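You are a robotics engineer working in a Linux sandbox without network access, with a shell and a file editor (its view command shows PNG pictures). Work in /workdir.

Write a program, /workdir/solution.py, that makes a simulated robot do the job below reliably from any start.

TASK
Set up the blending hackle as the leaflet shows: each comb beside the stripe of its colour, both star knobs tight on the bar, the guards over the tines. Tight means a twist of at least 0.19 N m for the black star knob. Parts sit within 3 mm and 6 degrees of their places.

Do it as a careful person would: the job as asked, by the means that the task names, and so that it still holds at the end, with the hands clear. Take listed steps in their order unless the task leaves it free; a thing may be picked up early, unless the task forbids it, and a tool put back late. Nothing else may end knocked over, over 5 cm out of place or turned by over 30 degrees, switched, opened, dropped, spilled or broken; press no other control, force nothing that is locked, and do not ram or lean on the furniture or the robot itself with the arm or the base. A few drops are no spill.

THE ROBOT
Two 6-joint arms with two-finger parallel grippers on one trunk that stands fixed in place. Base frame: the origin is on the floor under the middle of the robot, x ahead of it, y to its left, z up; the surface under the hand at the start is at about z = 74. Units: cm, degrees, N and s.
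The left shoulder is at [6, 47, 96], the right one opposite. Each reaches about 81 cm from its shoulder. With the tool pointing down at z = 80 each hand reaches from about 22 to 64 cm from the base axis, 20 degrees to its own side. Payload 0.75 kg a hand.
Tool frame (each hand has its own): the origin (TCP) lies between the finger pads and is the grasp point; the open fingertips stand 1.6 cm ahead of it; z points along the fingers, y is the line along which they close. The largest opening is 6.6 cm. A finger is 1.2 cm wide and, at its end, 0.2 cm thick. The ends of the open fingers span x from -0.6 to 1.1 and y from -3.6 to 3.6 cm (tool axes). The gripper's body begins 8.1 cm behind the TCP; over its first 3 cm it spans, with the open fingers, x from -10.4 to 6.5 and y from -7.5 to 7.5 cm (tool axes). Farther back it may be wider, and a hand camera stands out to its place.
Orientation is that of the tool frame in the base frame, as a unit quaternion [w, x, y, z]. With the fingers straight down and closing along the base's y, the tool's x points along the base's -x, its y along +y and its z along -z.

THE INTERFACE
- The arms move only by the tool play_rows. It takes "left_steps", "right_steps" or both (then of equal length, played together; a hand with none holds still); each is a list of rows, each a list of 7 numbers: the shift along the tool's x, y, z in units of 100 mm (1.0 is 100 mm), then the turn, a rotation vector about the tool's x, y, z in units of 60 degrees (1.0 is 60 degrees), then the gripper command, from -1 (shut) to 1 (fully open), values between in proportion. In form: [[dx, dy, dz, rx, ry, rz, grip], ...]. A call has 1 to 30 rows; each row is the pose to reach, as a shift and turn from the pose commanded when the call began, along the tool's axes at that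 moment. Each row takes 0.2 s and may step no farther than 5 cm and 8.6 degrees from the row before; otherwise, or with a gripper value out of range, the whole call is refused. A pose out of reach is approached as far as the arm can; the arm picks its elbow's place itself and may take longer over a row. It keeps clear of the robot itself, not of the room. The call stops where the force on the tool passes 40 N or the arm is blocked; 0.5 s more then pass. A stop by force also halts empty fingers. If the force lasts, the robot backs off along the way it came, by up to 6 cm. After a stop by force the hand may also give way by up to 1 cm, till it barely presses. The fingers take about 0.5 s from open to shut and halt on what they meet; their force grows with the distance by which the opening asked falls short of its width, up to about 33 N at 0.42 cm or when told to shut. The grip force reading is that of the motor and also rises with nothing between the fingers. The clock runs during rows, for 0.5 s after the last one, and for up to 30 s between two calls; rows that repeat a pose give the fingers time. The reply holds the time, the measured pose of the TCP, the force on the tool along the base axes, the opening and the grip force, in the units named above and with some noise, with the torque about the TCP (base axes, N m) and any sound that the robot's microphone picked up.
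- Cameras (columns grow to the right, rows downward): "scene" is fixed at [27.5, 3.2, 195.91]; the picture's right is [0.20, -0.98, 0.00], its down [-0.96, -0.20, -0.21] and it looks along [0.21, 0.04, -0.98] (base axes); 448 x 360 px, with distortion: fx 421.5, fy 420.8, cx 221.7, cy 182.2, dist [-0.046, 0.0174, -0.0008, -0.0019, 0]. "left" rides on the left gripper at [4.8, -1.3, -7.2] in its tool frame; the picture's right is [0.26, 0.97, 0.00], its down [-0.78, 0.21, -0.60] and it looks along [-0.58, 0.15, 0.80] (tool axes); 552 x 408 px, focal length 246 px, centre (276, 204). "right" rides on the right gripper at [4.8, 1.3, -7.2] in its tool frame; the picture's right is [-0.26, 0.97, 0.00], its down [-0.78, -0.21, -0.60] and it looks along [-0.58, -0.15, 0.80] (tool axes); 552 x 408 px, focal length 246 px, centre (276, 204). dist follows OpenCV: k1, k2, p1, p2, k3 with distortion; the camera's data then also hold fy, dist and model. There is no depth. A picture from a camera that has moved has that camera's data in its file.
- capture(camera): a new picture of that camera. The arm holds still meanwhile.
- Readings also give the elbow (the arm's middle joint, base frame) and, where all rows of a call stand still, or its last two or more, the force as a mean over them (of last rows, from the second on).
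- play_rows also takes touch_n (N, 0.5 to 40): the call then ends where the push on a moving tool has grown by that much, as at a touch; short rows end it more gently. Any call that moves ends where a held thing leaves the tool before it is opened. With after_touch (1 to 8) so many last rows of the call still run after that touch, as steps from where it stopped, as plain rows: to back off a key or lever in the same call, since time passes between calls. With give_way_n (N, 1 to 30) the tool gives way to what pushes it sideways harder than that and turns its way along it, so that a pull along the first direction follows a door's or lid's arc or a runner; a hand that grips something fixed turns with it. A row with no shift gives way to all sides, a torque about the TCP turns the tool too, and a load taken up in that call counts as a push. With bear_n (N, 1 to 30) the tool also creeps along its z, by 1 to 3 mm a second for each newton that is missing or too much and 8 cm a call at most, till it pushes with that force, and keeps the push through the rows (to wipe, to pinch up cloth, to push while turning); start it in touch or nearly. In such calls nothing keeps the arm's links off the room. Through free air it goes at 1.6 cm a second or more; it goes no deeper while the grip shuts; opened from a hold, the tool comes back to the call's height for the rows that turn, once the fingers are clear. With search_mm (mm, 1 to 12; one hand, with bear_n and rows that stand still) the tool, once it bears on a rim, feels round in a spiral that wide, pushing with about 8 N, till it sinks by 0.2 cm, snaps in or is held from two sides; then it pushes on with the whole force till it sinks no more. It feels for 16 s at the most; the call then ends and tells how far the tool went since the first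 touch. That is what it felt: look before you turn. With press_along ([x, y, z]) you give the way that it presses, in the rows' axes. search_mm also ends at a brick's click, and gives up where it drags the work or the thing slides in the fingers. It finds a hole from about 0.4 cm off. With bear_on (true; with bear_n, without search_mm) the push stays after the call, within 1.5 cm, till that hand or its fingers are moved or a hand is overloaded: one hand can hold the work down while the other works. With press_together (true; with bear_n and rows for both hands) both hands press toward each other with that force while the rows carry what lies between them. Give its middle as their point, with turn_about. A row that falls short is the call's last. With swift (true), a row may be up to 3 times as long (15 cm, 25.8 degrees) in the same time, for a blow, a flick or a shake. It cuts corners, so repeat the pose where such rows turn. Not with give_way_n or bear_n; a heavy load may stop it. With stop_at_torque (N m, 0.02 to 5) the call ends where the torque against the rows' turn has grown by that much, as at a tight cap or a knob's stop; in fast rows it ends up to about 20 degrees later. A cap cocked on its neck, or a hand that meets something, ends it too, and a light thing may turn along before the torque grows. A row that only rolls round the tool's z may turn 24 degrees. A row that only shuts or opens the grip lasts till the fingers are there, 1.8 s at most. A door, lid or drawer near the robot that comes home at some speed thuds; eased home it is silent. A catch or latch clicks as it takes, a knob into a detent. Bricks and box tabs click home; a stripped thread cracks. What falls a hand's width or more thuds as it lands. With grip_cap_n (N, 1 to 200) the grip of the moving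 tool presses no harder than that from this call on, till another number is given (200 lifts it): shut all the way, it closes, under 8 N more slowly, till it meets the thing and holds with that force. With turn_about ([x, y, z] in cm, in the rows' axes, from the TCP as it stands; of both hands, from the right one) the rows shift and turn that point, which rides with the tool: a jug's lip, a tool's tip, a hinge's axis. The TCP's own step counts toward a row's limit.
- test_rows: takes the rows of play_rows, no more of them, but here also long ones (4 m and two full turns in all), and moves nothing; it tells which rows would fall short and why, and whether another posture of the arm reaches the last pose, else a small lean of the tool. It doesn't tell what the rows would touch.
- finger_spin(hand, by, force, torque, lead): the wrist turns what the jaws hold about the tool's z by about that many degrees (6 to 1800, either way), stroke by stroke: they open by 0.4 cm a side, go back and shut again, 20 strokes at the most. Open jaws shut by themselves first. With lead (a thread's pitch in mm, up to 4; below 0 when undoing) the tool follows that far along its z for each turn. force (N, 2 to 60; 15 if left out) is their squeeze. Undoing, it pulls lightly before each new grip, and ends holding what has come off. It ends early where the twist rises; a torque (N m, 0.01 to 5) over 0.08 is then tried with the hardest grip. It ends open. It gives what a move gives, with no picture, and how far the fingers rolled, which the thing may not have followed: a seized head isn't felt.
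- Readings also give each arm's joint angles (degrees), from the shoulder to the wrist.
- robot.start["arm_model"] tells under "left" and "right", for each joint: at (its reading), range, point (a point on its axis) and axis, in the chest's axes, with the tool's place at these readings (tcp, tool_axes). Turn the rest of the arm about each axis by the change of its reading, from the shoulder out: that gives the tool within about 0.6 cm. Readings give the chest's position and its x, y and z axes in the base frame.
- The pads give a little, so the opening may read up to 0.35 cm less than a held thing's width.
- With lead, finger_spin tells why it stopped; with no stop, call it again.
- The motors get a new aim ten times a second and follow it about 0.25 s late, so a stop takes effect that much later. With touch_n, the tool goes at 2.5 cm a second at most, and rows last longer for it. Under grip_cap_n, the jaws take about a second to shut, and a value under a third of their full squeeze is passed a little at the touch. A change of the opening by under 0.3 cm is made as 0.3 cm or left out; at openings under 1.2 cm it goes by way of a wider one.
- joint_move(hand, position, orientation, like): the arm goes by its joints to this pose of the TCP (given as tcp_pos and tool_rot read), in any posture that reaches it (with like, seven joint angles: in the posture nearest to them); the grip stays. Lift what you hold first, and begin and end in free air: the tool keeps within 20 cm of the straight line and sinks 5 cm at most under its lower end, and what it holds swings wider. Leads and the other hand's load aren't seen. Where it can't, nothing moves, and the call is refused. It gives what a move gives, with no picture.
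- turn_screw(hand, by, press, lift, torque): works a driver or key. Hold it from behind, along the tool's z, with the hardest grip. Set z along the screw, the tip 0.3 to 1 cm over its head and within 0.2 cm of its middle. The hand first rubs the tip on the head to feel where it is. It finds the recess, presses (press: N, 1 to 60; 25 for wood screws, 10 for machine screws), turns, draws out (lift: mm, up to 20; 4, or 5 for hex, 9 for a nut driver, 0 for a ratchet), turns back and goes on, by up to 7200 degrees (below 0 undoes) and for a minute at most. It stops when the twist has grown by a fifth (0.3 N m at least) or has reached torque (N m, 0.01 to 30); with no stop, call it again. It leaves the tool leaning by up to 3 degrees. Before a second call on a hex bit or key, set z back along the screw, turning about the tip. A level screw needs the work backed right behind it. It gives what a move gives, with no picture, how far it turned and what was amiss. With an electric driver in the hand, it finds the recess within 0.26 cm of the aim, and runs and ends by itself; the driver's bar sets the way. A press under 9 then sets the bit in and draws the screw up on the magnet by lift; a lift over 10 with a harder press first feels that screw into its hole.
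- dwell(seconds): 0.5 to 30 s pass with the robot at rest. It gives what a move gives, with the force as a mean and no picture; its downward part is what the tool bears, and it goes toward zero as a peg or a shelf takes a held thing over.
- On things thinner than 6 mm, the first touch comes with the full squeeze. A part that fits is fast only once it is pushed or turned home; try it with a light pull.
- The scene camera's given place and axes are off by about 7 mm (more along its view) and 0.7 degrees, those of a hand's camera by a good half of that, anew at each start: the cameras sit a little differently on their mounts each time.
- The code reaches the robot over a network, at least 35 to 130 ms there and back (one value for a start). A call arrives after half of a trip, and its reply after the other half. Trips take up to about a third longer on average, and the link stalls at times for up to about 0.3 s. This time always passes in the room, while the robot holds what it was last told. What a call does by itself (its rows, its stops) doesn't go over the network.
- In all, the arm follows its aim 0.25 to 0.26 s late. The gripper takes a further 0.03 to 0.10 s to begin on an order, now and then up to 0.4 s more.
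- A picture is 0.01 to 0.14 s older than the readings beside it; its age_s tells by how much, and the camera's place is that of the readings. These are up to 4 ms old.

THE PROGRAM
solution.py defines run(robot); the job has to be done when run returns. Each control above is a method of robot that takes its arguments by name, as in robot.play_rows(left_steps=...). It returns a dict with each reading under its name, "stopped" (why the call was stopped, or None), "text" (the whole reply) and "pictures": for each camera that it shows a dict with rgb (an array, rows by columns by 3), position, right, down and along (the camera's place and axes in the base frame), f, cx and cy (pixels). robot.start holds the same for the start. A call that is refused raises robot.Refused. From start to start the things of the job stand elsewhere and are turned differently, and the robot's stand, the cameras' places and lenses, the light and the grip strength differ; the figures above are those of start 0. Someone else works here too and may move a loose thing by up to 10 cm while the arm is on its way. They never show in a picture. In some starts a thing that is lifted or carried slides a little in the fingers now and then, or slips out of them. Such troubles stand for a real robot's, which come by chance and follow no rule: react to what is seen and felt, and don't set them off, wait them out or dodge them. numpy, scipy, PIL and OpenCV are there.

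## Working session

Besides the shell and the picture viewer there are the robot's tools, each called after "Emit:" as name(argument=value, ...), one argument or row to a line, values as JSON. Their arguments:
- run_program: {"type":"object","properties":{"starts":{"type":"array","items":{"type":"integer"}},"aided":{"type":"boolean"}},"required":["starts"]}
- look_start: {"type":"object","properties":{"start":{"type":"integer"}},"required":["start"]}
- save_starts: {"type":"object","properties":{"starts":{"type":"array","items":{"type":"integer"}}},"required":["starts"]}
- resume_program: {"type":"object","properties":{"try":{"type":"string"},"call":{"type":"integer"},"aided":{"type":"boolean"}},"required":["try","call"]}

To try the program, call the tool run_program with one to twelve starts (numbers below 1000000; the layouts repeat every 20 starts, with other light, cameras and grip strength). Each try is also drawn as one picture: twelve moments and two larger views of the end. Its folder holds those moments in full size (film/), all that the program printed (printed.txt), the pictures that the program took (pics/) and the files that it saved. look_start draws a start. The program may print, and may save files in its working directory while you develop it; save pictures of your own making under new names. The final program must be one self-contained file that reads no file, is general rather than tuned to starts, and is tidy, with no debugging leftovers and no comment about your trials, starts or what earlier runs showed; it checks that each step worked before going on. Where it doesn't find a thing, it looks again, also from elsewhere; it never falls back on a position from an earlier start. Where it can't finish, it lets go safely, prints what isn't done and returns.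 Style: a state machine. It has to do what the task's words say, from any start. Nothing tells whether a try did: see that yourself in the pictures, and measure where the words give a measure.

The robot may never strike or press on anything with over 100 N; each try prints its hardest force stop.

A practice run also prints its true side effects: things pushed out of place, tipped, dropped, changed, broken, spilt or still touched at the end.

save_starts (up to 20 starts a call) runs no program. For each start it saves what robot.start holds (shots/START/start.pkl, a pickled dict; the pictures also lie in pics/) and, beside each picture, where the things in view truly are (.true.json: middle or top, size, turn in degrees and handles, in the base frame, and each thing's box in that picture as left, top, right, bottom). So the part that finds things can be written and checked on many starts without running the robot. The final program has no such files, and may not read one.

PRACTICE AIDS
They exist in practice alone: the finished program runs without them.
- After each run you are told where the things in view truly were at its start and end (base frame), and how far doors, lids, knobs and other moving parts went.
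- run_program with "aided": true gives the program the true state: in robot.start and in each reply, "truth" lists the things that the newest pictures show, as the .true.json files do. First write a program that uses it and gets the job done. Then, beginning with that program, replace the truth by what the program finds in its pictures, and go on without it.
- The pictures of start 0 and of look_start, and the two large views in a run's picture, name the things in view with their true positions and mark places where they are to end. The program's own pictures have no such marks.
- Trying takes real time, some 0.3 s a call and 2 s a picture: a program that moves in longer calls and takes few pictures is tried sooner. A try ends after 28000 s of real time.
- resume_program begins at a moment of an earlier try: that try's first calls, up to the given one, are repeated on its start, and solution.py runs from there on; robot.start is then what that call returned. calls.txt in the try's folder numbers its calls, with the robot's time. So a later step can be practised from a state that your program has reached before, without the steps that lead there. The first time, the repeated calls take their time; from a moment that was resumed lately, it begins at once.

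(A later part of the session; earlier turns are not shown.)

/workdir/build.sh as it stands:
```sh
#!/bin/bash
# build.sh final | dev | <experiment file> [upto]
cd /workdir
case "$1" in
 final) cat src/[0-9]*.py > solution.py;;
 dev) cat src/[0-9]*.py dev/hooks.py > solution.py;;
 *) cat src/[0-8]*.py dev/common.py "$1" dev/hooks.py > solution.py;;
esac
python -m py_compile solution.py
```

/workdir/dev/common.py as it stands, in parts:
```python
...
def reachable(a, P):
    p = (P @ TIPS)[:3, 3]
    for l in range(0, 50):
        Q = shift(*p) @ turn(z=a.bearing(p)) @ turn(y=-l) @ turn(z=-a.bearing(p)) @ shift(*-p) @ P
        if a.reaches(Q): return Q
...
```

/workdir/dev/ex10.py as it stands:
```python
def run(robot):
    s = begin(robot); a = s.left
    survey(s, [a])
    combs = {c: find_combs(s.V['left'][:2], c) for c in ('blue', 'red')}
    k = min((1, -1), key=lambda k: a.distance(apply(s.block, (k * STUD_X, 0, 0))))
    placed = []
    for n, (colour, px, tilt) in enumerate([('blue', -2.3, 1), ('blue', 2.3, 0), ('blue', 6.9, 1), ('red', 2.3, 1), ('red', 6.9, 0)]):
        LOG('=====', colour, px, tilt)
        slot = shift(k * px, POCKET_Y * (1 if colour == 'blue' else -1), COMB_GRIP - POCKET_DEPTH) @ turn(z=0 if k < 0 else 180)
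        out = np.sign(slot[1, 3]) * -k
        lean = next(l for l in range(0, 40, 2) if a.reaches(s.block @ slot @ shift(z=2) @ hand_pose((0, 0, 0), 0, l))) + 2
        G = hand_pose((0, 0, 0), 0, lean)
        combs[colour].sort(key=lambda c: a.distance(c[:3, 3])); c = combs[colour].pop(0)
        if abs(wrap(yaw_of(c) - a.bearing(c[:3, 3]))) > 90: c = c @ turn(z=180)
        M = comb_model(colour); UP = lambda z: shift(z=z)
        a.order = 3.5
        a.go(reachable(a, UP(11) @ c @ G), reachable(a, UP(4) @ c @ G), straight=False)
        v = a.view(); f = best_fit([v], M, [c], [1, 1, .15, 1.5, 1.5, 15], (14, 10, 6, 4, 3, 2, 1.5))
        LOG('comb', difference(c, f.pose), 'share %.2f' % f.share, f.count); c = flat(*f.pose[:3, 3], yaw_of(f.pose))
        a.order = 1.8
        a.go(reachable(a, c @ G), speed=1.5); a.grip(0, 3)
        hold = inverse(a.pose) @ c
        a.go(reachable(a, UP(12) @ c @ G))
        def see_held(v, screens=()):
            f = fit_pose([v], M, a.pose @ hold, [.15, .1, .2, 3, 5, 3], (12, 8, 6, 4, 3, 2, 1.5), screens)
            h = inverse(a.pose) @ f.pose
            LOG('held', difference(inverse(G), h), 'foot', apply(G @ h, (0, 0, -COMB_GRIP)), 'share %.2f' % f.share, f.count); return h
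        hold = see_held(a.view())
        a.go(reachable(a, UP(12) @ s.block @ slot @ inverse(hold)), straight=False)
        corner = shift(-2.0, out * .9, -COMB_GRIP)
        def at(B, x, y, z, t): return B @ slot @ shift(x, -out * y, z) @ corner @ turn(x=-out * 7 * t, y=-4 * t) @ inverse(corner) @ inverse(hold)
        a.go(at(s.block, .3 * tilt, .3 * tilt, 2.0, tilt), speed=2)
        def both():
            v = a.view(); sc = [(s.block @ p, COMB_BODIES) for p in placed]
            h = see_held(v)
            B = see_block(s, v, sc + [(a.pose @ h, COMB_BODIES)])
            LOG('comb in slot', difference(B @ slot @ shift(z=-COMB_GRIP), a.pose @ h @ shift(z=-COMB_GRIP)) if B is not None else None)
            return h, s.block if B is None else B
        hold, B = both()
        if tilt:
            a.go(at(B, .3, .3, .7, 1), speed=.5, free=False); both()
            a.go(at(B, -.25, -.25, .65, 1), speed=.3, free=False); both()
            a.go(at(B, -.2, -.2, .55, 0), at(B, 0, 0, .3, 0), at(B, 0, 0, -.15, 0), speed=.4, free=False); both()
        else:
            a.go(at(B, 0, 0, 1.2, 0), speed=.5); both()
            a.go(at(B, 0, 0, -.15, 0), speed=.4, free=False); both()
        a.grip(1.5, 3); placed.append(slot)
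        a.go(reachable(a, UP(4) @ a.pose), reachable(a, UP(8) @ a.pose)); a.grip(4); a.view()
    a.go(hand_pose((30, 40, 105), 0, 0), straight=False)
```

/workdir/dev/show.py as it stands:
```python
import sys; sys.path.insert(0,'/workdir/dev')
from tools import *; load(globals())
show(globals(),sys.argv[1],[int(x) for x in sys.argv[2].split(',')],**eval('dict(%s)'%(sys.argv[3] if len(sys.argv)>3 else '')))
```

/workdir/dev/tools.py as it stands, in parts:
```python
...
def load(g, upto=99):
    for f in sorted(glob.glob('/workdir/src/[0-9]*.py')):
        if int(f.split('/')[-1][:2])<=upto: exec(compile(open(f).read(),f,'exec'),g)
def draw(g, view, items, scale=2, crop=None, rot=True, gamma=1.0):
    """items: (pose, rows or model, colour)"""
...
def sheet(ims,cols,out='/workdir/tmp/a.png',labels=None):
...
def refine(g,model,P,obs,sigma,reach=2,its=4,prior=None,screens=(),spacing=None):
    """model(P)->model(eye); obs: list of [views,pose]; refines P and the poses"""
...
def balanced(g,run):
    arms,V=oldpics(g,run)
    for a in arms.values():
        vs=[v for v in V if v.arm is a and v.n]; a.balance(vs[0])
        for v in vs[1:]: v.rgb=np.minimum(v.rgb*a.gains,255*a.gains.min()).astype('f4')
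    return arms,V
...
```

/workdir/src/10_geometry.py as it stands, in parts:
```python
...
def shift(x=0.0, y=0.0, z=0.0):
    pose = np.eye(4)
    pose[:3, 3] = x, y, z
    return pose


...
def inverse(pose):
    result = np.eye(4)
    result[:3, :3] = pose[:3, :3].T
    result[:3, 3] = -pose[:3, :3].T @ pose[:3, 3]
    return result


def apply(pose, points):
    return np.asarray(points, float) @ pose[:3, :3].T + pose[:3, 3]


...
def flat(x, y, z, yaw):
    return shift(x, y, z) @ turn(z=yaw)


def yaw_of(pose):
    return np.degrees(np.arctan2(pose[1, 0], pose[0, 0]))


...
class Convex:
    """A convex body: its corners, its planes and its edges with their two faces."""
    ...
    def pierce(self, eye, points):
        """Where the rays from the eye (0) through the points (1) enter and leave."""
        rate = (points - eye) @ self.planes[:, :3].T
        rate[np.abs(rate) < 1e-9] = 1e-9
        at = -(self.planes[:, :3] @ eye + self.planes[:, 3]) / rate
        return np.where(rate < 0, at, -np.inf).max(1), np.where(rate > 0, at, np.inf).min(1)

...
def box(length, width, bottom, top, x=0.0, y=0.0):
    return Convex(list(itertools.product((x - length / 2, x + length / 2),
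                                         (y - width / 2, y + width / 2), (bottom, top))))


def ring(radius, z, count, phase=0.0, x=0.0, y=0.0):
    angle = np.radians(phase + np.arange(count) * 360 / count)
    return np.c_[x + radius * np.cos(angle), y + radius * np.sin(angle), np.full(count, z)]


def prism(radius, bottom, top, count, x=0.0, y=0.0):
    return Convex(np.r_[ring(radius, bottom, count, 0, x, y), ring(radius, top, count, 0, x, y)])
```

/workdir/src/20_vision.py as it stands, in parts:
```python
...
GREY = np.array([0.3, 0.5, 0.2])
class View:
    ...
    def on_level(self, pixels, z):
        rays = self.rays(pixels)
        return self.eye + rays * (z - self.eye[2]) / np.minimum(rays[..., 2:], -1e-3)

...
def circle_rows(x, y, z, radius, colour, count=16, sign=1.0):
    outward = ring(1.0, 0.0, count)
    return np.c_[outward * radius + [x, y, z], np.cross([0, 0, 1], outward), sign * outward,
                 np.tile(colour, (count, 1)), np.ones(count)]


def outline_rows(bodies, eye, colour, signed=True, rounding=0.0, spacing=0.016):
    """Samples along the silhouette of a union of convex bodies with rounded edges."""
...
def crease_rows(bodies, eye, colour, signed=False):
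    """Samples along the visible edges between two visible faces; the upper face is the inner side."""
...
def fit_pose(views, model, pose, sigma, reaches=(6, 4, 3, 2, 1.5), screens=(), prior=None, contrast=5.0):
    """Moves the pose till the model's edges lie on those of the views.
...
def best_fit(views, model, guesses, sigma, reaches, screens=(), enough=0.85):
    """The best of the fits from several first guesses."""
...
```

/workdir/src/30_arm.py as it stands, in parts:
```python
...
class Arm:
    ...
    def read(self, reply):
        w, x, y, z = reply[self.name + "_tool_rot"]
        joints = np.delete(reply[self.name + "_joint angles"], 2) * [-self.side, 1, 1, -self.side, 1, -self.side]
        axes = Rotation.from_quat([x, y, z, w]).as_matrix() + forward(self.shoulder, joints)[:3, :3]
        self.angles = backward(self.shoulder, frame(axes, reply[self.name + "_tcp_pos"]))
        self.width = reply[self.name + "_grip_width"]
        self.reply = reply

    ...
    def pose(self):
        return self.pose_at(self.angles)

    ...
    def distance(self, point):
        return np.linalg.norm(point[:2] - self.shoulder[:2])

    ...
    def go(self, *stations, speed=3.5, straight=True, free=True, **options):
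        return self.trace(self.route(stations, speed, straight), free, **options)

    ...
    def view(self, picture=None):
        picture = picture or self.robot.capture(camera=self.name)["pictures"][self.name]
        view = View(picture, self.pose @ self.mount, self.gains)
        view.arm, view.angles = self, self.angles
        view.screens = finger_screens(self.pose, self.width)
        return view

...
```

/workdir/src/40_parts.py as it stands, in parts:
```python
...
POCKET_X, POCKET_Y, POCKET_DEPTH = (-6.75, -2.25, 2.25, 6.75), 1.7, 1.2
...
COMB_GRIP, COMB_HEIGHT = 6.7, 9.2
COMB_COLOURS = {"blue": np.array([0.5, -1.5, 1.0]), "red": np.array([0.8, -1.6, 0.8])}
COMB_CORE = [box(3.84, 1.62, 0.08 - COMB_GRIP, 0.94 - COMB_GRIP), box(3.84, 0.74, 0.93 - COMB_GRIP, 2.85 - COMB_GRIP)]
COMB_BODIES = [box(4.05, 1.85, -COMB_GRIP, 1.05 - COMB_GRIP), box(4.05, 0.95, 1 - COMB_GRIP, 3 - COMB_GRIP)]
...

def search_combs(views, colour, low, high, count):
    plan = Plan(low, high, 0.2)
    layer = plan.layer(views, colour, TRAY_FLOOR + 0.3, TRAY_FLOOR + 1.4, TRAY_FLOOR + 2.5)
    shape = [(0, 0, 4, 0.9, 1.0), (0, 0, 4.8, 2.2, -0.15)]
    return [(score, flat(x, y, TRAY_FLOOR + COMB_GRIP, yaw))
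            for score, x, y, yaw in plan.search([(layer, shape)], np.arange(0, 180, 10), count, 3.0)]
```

View /workdir/tmp/a.png

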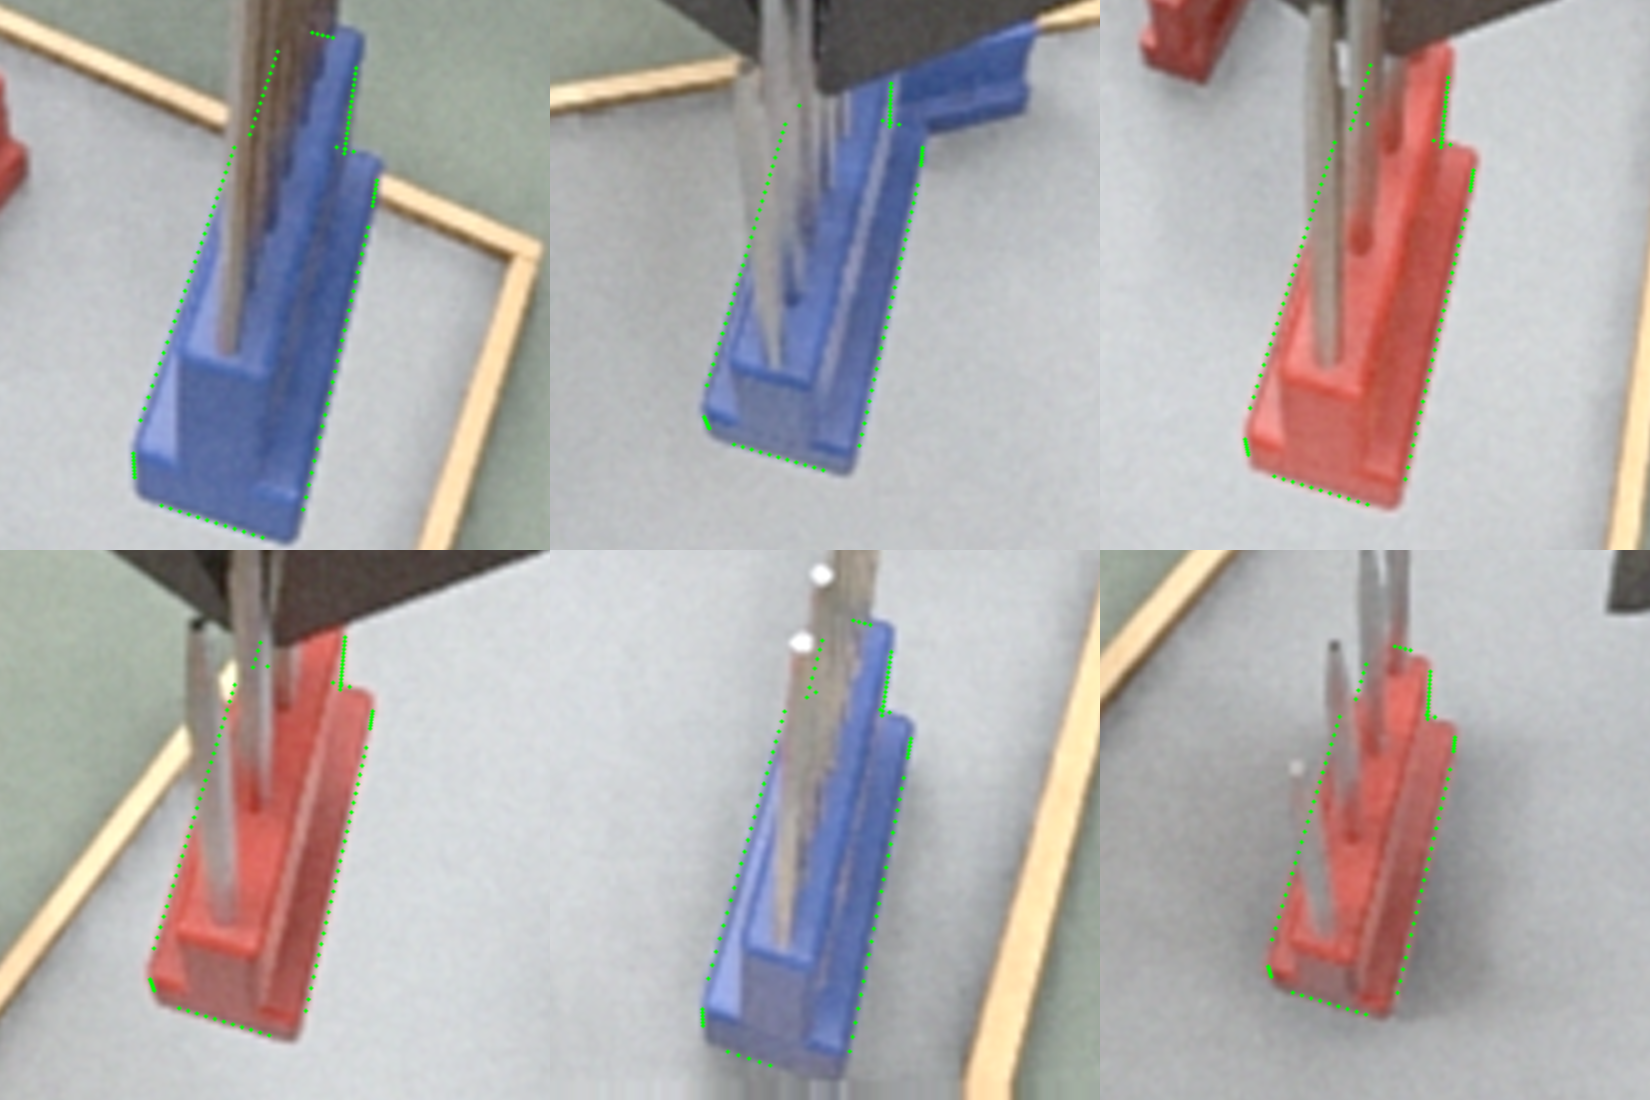

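```bash
cd /workdir; python - <<'E'
s=open('src/40_parts.py').read()
a=s.index('COMB_CORE ='); b=s.index('def search_combs')
s=s[:a]+'''COMB_CORE = [box(3.76, 1.56, 0.12 - COMB_GRIP, 1.1 - COMB_GRIP), box(3.76, 0.66, 1.09 - COMB_GRIP, 3.1 - COMB_GRIP)]
COMB_BODIES = [box(4.05, 1.85, -COMB_GRIP, 1.25 - COMB_GRIP), box(4.05, 0.95, 1.2 - COMB_GRIP, 3.25 - COMB_GRIP),
               box(3.7, 0.32, 3.25 - COMB_GRIP, COMB_HEIGHT - COMB_GRIP)]


def comb_model(colour):
    def model(eye):
        rows = outline_rows(COMB_CORE, eye, COMB_COLOURS[colour], rounding=0.12, spacing=0.01)
        enter, leave = COMB_BODIES[2].pierce(eye, rows[:, :3])
        return rows[enter > leave]
    return model


'''+s[b:]
open('src/40_parts.py','w').write(s)
s=open('dev/ex10.py').read()
s=s.replace("enumerate([('blue', -2.3, 1), ('blue', 2.3, 0), ('blue', 6.9, 1), ('red', 2.3, 1), ('red', 6.9, 0)])","enumerate([(c, x, (i + j) % 2) for j, c in enumerate(('blue', 'red')) for i, x in enumerate(POCKET_X) if a.distance(apply(s.block, (k * x, 0, 0))) < 63.5])")
s=s.replace("a.go(reachable(a, UP(11) @ c @ G), reachable(a, UP(4) @ c @ G), straight=False)","a.go(reachable(a, UP(11) @ c @ G), reachable(a, UP(4) @ c @ shift(x=-lean / 10) @ G), straight=False)")
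s=s.replace("a.go(reachable(a, c @ G), speed=1.5)","a.go(reachable(a, UP(3) @ c @ G), reachable(a, c @ G), speed=1.5)")
s=s.replace("        hold = inverse(a.pose) @ c\n","        hold = hold0 = inverse(a.pose) @ c\n").replace("(12, 8, 6, 4, 3, 2, 1.5), screens)","(12, 8, 6, 4, 3, 2, 1.5), screens, prior=a.pose @ hold0)")
s=s.replace("at(s.block, .3 * tilt, .3 * tilt, 2.0, tilt)","at(s.block, .3 * tilt, .3 * tilt, 2.2, tilt)")
s=s.replace("at(B, .3, .3, .7, 1)","at(B, .3, .3, .9, 1)").replace("at(B, -.25, -.25, .65, 1)","at(B, -.2, -.2, .85, 1)").replace("at(B, -.2, -.2, .55, 0), at(B, 0, 0, .3, 0)","at(B, -.15, -.15, .75, 0), at(B, 0, 0, .4, 0)").replace("at(B, 0, 0, 1.2, 0)","at(B, 0, 0, 1.45, 0)")
open('dev/ex10.py','w').write(s)
E
./build.sh dev/ex10.py; cat > dev/rel.py <<'E'
"""paste 'truly at the end' line on stdin: prints parts in the block frame"""
import sys,re,numpy as np
for line in sys.stdin:
    T=[(n.strip(),np.array(eval(p)),float(y)) for n,p,y in re.findall(r'([a-z ]+) middle (\[[^]]*\]), turned (-?[\d.]+)',line)]
    B=[t for t in T if 'block' in t[0]]
    if not B: continue
    _,c,y=B[0]; a=np.radians(y); R=np.array([[np.cos(a),np.sin(a),0],[-np.sin(a),np.cos(a),0],[0,0,1]])
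    for n,p,w in T: print(n,(R@(p-[c[0],c[1],77.6])).round(2),round((w-y+90)%180-90))
E
```

```text
(no output)
```

Emit:
run_program(
  starts=[4,9],
)

```text
start 4: the program ran to its end; ended at 158 s after 115 calls; force stops 0; side effects: none; picture: runs/015_start4/film.png
truly, at the start (base frame, cm): hackle block middle [51.9, 5.6, 76.8], turned -14.0 degrees; fine blue comb middle [55.2, 42.9, 79.2], turned -180.0 degrees; fine blue comb middle [50.8, 35.3, 79.2], turned -119.0 degrees; fine blue comb middle [32.5, 29.4, 79.2], turned 96.0 degrees; fine blue comb middle [60.4, 24.7, 79.2], turned -18.0 degrees; coarse red comb middle [59.1, 29.9, 79.2], turned -44.0 degrees; coarse red comb middle [40.7, 40.0, 79.2], turned -163.0 degrees; coarse red comb middle [41.6, 24.5, 79.2], turned 84.0 degrees; coarse red comb middle [35.0, 35.3, 79.2], turned 89.0 degrees; clamp bar middle [52.6, -23.1, 75.9], turned 11.0 degrees; tine guard middle [49.2, -31.1, 76.6], turned -6.0 degrees; tine guard middle [43.5, -35.9, 76.5], turned 178.0 degrees; black star knob middle [34.4, -47.6, 75.3], turned -178.0 degrees; black star knob middle [45.5, -42.7, 75.5], turned -156.0 degrees; hackle comb tray middle [46.7, 32.0, 74.6], turned -93.0 degrees; hackle bar tray middle [48.9, -33.6, 74.6], turned -96.0 degrees
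truly, at the end (base frame, cm): hackle block middle [51.9, 5.6, 76.8], turned -14.0 degrees; fine blue comb middle [45.8, 8.9, 81.0], turned 167.0 degrees; fine blue comb middle [50.2, 7.8, 81.0], turned 166.0 degrees; fine blue comb middle [54.5, 6.7, 81.0], turned 166.0 degrees; fine blue comb middle [60.4, 24.7, 79.2], turned -18.0 degrees; coarse red comb middle [59.1, 29.9, 79.2], turned -44.0 degrees; coarse red comb middle [49.4, 4.5, 81.0], turned 166.0 degrees; coarse red comb middle [45.0, 5.6, 81.0], turned 166.0 degrees; coarse red comb middle [53.7, 3.5, 81.0], turned 166.0 degrees; clamp bar middle [52.6, -23.1, 75.9], turned 11.0 degrees; tine guard middle [49.2, -31.1, 76.6], turned -6.0 degrees; tine guard middle [43.5, -35.9, 76.5], turned 178.0 degrees; black star knob middle [34.4, -47.6, 75.3], turned -178.0 degrees; black star knob middle [45.5, -42.7, 75.5], turned -156.0 degrees; hackle comb tray middle [46.7, 32.0, 74.6], turned -93.0 degrees; hackle bar tray middle [48.9, -33.6, 74.6], turned -96.0 degrees

start 9: the program ran to its end; ended at 216 s after 151 calls; force stops 0; side effects: none; picture: runs/015_start9/film.png
truly, at the start (base frame, cm): hackle block middle [42.4, 4.4, 76.8], turned -8.0 degrees; fine blue comb middle [57.4, 44.5, 79.2], turned 150.0 degrees; fine blue comb middle [47.4, 32.8, 79.2], turned -142.0 degrees; fine blue comb middle [29.3, 29.2, 79.2], turned 79.0 degrees; fine blue comb middle [50.3, 25.8, 79.2], turned -39.0 degrees; coarse red comb middle [53.2, 34.0, 79.2], turned 57.0 degrees; coarse red comb middle [46.4, 45.1, 79.2], turned 14.0 degrees; coarse red comb middle [35.2, 25.4, 79.2], turned -9.0 degrees; coarse red comb middle [32.4, 41.4, 79.2], turned -87.0 degrees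; clamp bar middle [40.0, -25.2, 75.9], turned 0.0 degrees; tine guard middle [46.5, -32.8, 76.6], turned -2.0 degrees; tine guard middle [46.3, -38.3, 76.6], turned -2.0 degrees; black star knob middle [33.4, -44.2, 75.5], turned -69.0 degrees; black star knob middle [41.6, -42.9, 75.5], turned -32.0 degrees; hackle comb tray middle [43.9, 34.8, 74.6], turned -87.0 degrees; hackle bar tray middle [46.5, -35.3, 74.6], turned -92.0 degrees
truly, at the end (base frame, cm): hackle block middle [42.4, 4.4, 76.8], turned -8.0 degrees; fine blue comb middle [57.4, 44.5, 79.2], turned 150.0 degrees; fine blue comb middle [40.4, 6.4, 81.0], turned 172.0 degrees; fine blue comb middle [49.3, 5.0, 81.0], turned 172.0 degrees; fine blue comb middle [35.9, 7.1, 81.0], turned -8.0 degrees; coarse red comb middle [35.4, 3.7, 81.0], turned -9.0 degrees; coarse red comb middle [39.9, 3.0, 81.0], turned -8.0 degrees; coarse red comb middle [44.4, 2.3, 81.0], turned -9.0 degrees; coarse red comb middle [48.8, 1.7, 81.0], turned -9.0 degrees; clamp bar middle [40.0, -25.2, 75.9], turned 0.0 degrees; tine guard middle [46.5, -32.8, 76.6], turned -2.0 degrees; tine guard middle [46.3, -38.3, 76.6], turned -2.0 degrees; black star knob middle [33.4, -44.2, 75.5], turned -69.0 degrees; black star knob middle [41.6, -42.9, 75.5], turned -32.0 degrees; hackle comb tray middle [43.9, 34.8, 74.6], turned -87.0 degrees; hackle bar tray middle [46.5, -35.3, 74.6], turned -92.0 degrees
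```

```bash
cd /workdir; for s in 4 9; do grep 'in slot\|====\|^held\|Error\|Trouble' runs/015_start$s/log.txt | python -c "
import sys
o=''
for l in sys.stdin:
    l=l.strip()
    if l.startswith('held'): o='  sh'+l.split('share')[1]+' hz '+l.split('foot')[1].split('share')[0]
    elif 'slot' in l: print(l[13:],o)
    else: print(l)
"; done
```

```text
===== blue -2.25 1
[ 0.04  0.08  2.39 -6.9  -2.59 -0.34]   sh 0.95 77 hz  [-0.16 -0.04 -6.77] 
[ 0.43 -0.2   1.46 -6.96 -3.11 -0.64]   sh 0.99 80 hz  [-0.33 -0.04 -6.72] 
[-0.1   0.03  1.31 -8.24 -3.41  0.05]   sh 0.93 74 hz  [-0.32 -0.11 -6.7 ] 
[ 0.23 -0.03  0.33  0.27 -0.78  0.11]   sh 0.79 65 hz  [-0.1   0.07 -6.67] 
===== blue 2.25 0
[-0.11 -0.09  2.39 -1.03  0.79 -0.22]   sh 0.80 55 hz  [-0.04 -0.04 -6.4 ] 
[ 0.02  0.02  1.34 -0.52  0.47 -0.24]   sh 0.76 52 hz  [-0.06 -0.04 -6.42] 
[ 0.21 -0.01  0.11  0.32 -1.14 -0.05]   sh 0.76 50 hz  [ 0.09 -0.   -6.34] 
===== blue 6.75 1
[ 0.3  -0.35  2.84 -8.22 -3.46 -1.39]   sh 0.87 59 hz  [-0.14 -0.04 -6.65] 
[ 0.24 -0.2   1.44 -6.84 -3.48  0.02]   sh 0.82 55 hz  [-0.23 -0.03 -6.59] 
[-0.04  0.05  1.24 -8.54 -3.85  0.29]   sh 0.84 57 hz  [-0.25 -0.14 -6.6 ] 
[ 0.14  0.03  0.19 -0.54 -1.12  0.29]   sh 0.81 52 hz  [-0.04 -0.03 -6.6 ] 
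===== red -2.25 0
[-0.11  0.09  2.47 -0.35  0.67  0.25]   sh 0.82 71 hz  [-0.14 -0.05 -6.71] 
[ 0.04 -0.01  1.38 -0.14  0.5   0.08]   sh 0.87 75 hz  [-0.12 -0.05 -6.78] 
[ 0.37  0.04  0.21  0.75 -1.34  0.42]   sh 0.75 67 hz  [-0.03  0.08 -6.71] 
===== red 2.25 1
[ 0.25 -0.13  2.8   6.18 -3.9  -0.18]   sh 0.74 54 hz  [-0.12 -0.05 -6.65] 
[ 0.26  0.15  1.37  7.46 -3.77  0.59]   sh 0.83 63 hz  [-0.19  0.07 -6.64] 
[ 0.01  0.01  1.17  7.79 -3.73 -0.03]   sh 0.68 51 hz  [-0.12 -0.01 -6.64] 
[ 0.22  0.03  0.26  0.15 -1.38  0.02]   sh 0.80 59 hz  [ 0.03 -0.01 -6.56] 
===== red 6.75 0
[-0.01 -0.05  2.52 -0.97  0.44 -0.05]   sh 0.80 53 hz  [ 0.02 -0.05 -6.63] 
[-0.03  0.04  1.48 -1.05  0.6   0.11]   sh 0.85 56 hz  [ 0.02 -0.05 -6.64] 
[ 0.17  0.01  0.22 -0.31 -1.02 -0.45]   sh 0.94 59 hz  [ 0.17 -0.01 -6.53] 
===== blue -6.75 0
[-0.33  0.14  1.94 -0.46  0.71 -0.19]   sh 0.91 81 hz  [-0.14  0.   -6.74] 
[ 0.14 -0.05  1.66  0.3  -0.09  0.26]   sh 0.94 85 hz  [-0.17 -0.01 -6.71] 
[ 0.18 -0.04  0.25  1.23 -1.52  0.05]   sh 0.91 82 hz  [-0.04  0.02 -6.54] 
===== blue -2.25 1
[-0.34  0.17  2.29 -3.79 -0.01 -1.01]   sh 0.20 19 hz  [-0.5   0.46 -6.61] 
[-0.03 -0.    1.   -3.87 -1.65 -0.02]   sh 0.33 29 hz  [-0.78  0.77 -6.61] 
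[-0.01 -0.03  1.07 -7.93 -6.05  0.15]   sh 0.46 39 hz  [-0.26  0.25 -6.62] 
[ 0.31 -0.06 -0.28 -1.04 -3.77 -0.33]   sh 0.49 37 hz  [-0.01  0.17 -6.62] 
===== blue 2.25 0
[-0.11 -0.08  2.3  -0.33 -0.   -0.31]   sh 0.96 72 hz  [-0.1  -0.02 -6.71] 
[-0.22  0.03  1.37 -0.95  0.38 -0.22]   sh 0.96 71 hz  [-0.08 -0.03 -6.69] 
[ 0.09 -0.03  0.3  -1.06 -0.26 -0.04]   sh 0.89 62 hz  [-0.04 -0.03 -6.43] 
===== blue 6.75 1
[ 0.21 -0.33  2.52 -7.23 -3.09  0.01]   sh 0.92 68 hz  [-0.04 -0.02 -6.76] 
[ 0.29 -0.35  1.39 -6.61 -3.87 -0.06]   sh 0.88 66 hz  [-0.05 -0.02 -6.76] 
[-0.02  0.03  1.22 -8.6  -4.23 -0.06]   sh 0.93 68 hz  [-0.06 -0.11 -6.75] 
[ 0.14  0.04  0.24 -0.58 -1.58 -0.11]   sh 0.80 56 hz  [ 0.11 -0.08 -6.63] 
===== red -6.75 1
[ 0.34  0.22  2.52  6.62 -3.41 -0.1 ]   sh 0.97 88 hz  [-0.09 -0.01 -6.78] 
[ 0.2   0.26  1.3   7.17 -3.77 -0.07]   sh 0.92 84 hz  [-0.11 -0.02 -6.72] 
[-0.05  0.07  1.23  7.01 -4.13  0.28]   sh 0.93 85 hz  [-0.11 -0.02 -6.72] 
[ 0.26  0.02  0.37  0.14 -2.63 -0.68]   sh 0.82 76 hz  [ 0.05  0.06 -6.45] 
===== red -2.25 0
[ 0.15 -0.26  2.67 -0.75 -0.    0.25]   sh 0.80 64 hz  [-0.04 -0.02 -6.69] 
[-0.07  0.06  1.19 -0.53 -0.27  0.46]   sh 0.88 70 hz  [-0.02 -0.02 -6.73] 
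[ 0.06 -0.02  0.61  0.74 -1.08  0.62]   sh 0.91 75 hz  [ 0.05 -0.01 -6.21] 
===== red 2.25 1
[ 0.24  0.23  2.64  6.74 -3.65 -0.19]   sh 0.78 56 hz  [ 0.12 -0.02 -6.7 ] 
[ 0.27  0.17  1.39  7.16 -3.81 -0.03]   sh 0.85 62 hz  [ 0.07  0.1  -6.65] 
[-0.06 -0.03  1.17  7.75 -3.55  0.33]   sh 0.85 61 hz  [ 0.12  0.02 -6.64] 
[ 0.15  0.04  0.27 -0.01 -0.88 -0.71]   sh 0.86 59 hz  [ 0.23  0.06 -6.55] 
===== red 6.75 0
[-0.06 -0.    2.4  -0.77  0.18  0.07]   sh 0.93 65 hz  [-0.01 -0.02 -6.8 ] 
[ 0.1  -0.15  1.75 -0.09 -0.27 -0.04]   sh 0.87 62 hz  [-0.01 -0.02 -6.78] 
[ 0.11 -0.02  0.45 -0.04 -0.6  -0.16]   sh 0.94 63 hz  [ 0.08 -0.   -6.37] 
```

```bash
cd /workdir; grep -n '^blue\|^red' runs/015_start9/log.txt; sed -n '/===== blue -2.25/,/===== blue 2.25/p' runs/015_start9/log.txt | sed 's/dq \[[^]]*\]//; s/F \[[^]]*\]//' | cut -c1-140 | head -14; python dev/show.py 015_start9 2,4,27,31,34,44 "crop=(276,204,552,408),scale=1,cols=3"
```

```text
11:blue 0.78 [50.56 26.89 81.44] 143 share 0.98 46
12:blue 0.78 [57.46 45.57 81.3 ] 152 share 0.94 48
13:blue 0.77 [47.75 33.73 81.27] 38 share 0.98 47
14:blue 0.57 [29.56 29.85 81.3 ] 80 share 1.00 15
15:blue 0.15 [28.91 26.92 81.3 ] 76 share 0.75 3
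16:red 0.81 [32.55 42.12 81.39] 92 share 0.90 43
17:red 0.79 [35.58 26.15 81.36] 171 share 0.98 51
18:red 0.71 [46.5  45.97 81.31] 15 share 0.98 51
19:red 0.46 [53.49 35.   81.21] 57 share 0.92 46
20:red 0.13 [68.8 19.  81.3] 160 share 0.00 0
===== blue -2.25 1
  #24 t38 l rows 18 tip [29.03 27.03 85.37] miss [ 0.07 -0.09  0.07]  w 3.54  
  #25 view l V9
comb [-1.13  0.07 -0.   -0.1   0.34 17.57] share 0.35 26
  #26 t41 l rows 10 tip [29.26 27.94 81.31] miss [ 0.01 -0.06  0.01]  w 1.83  
  #27 grip l (0, 3) {} -> 0.0 23.4
  #28 t45 l rows 7 tip [29.19 28.18 93.13] miss [-0.07  0.18 -0.17]  w 0.0  
  #29 view l V10
held [-0.    0.05  0.08 -0.44  0.25 -0.27] foot [-0.03  0.   -6.62] share 0.29 22
  #30 t48 l rows 14 tip [45.63  6.44 94.9 ] miss [ 0.03 -0.06 -0.12]  w 0.0  
  #31 t51 l rows 8 tip [45.35  6.98 85.36] miss [-0.15 -0.07 -0.05]  w 0.0  
  #32 view l V11
held [-0.03  0.09  0.06  3.12  4.01 -1.14] foot [-0.5   0.46 -6.61] share 0.20 19
block [43.17  5.12 77.6 ] -7.5 tilt 0.7 share 0.93 n 304 surprise 0.4 resid [-0.01 -0.02  0.    0.66 -0.06 -0.  ]Traceback (most recent call last):
  File "/workdir/dev/show.py", line 3, in <module>
    show(globals(),sys.argv[1],[int(x) for x in sys.argv[2].split(',')],**eval('dict(%s)'%(sys.argv[3] if len(sys.argv)>3 else '')))
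    ~~~~^^^^^^^^^^^^^^^^^^^^^^^^^^^^^^^^^^^^^^^^^^^^^^^^^^^^^^^^^^^^^^^^^^^^^^^^^^^^^^^^^^^^^^^^^^^^^^^^^^^^^^^^^^^^^^^^^^^^^^^^^^^^
  File "/workdir/dev/tools.py", line 119, in show
    sheet([draw(g,V[n],[],scale=scale,crop=crop,gamma=gamma) for n in ns],cols,labels=ns)
                  ~^^^
KeyError: 27
```

View /workdir/runs/015_start9/film.png

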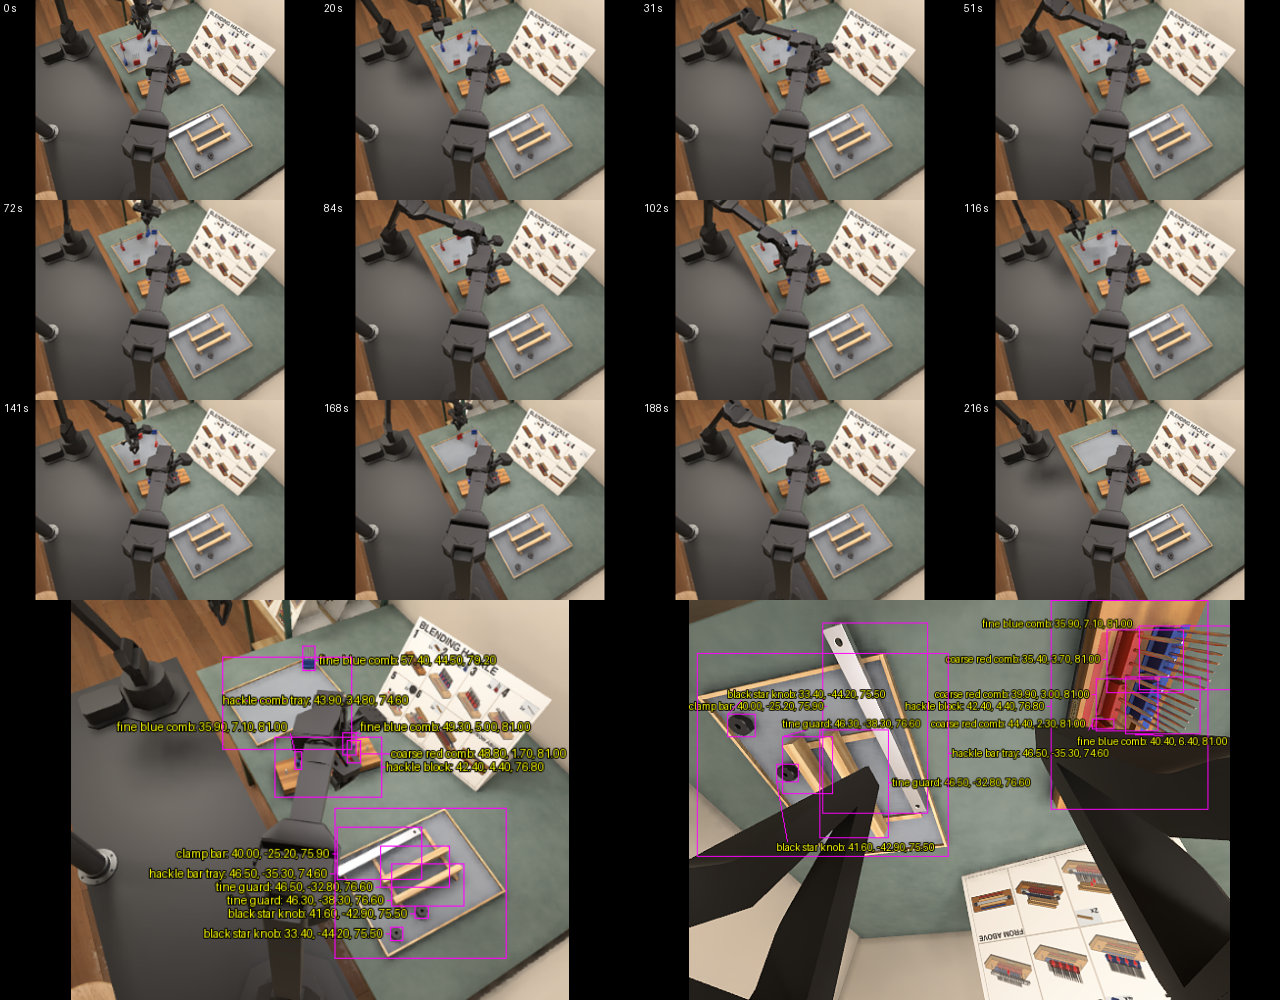

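```bash
cd /workdir
cat > tmp/kdim.py <<'E'
import sys; sys.path.insert(0,'dev')
from tools import *; load(globals())
arms,V=balanced(globals(),'003_start0'); N={v.n:v for v in V if v.n}
def star(P,z,r=None):
    R,half=P[0],P[1]
    p=np.r_[ring(R,z,6,half),ring(R,z,6,-half)]
    return p
def km(P):
    R,half,h0,h1,rh,hole,ch,top=P
    head=Convex(np.r_[star(P,h0),star(P,h1-ch),ring(top,h1,12,15)]); hub=prism(rh,0,h0+.01,12)
    def m(eye):
        return np.vstack([outline_rows([head,hub],eye,-GREY,spacing=.01),circle_rows(0,0,h1,hole,-GREY,12)])
    return m
P0=[1.32,8,.6,1.8,.65,.3,.1,1.15]
obs=[]
for n,pts in ((2,[(325,326),(372,372)]),(4,[(357,302)]),(6,[(237,205),(321,284)]),(9,[(516,243)]),(11,[(393,312)]),(15,[(504,310)])):
    v=N[n]
    for x,y in pts:
        p=v.on_level((551-x,407-y),76.4)
        f=best_fit([v],km(P0),[flat(p[0],p[1],74.6,w) for w in(0,15,30,45)],[1,1,2,3,3,20],(6,4,3,2,1.5),enough=2)
        print(n,f.pose[:3,3],yaw_of(f.pose).round(),round(f.share,2),f.count); obs.append([[v],f.pose])
P=refine(globals(),km,P0,obs,[1,1,1,3,3,20],prior=[.01,5,.2,.01,.2,.1,.1,.1])
ims=[draw(globals(),o[0][0],[(o[1],km(P),(0,255,0))],scale=5,crop=80,gamma=.6) for o in obs[1:]]
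def bm(P):
    B=box(27.2,P[0],-P[1],0)
    return lambda eye: np.vstack([outline_rows([B],eye,GREY,False),crease_rows([B],eye,GREY)]+[circle_rows(k*P[2],0,0,P[3],-GREY,12) for k in(1,-1)])
obs=[]
for n,pts in ((2,[(202,189),(181,377)]),(4,[(182,130),(129,382)]),(15,[(327,165),(377,365)])):
    v=N[n]; a,b=[v.on_level((551-x,407-y),76.5) for x,y in pts]; d=a-b
    f=fit_pose([v],bm([2.3,1.2,12.2,.36]),flat(*(a+b)/2,np.degrees(np.arctan2(d[1],d[0]))),[2,2,2,4,4,4]); print(n,f.share); obs.append([[v],f.pose])
P=refine(globals(),bm,[2.3,1.2,12.2,.36],obs,[2,2,2,4,4,4])
v=N[4]; ims.append(draw(globals(),v,[(obs[1][1],bm(P),(0,255,0))],scale=5,crop=(551-129,407-368,80,80)))
sheet(ims,4)
E
python tmp/kdim.py
```

```text
2 [ 43.36 -36.39  74.93] 24.0 1.0 42
2 [ 37.94 -39.64  74.6 ] 30.0 1.0 42
4 [ 43.01 -36.52  74.72] 27.0 1.0 64
6 [ 43.06 -37.06  74.9 ] 23.0 0.85 72
6 [ 37.65 -40.27  74.72] 32.0 0.77 70
9 [ 37.1  -39.98  74.49] 30.0 0.77 51
11 [ 39.61 -35.72  74.35] 32.0 0.58 48
15 [ 43.22 -35.23  74.21] 22.0 1.0 42
[1.323, 6.349, 0.684, 1.798, 0.49, 0.326, 0.057, 1.232] +- [0.009, 0.604, 0.024, 0.01, 0.04, 0.006, 0.022, 0.016] share [0.57 0.88 0.98] med 0.115
2 0.8764044943820225
4 0.9659090909090909
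15 0.8777777777777778
[2.272, 1.2, 12.224, 0.37] +- [0.027, 0.096, 0.03, 0.01] share [0.81 0.84 0.87] med 0.119
```

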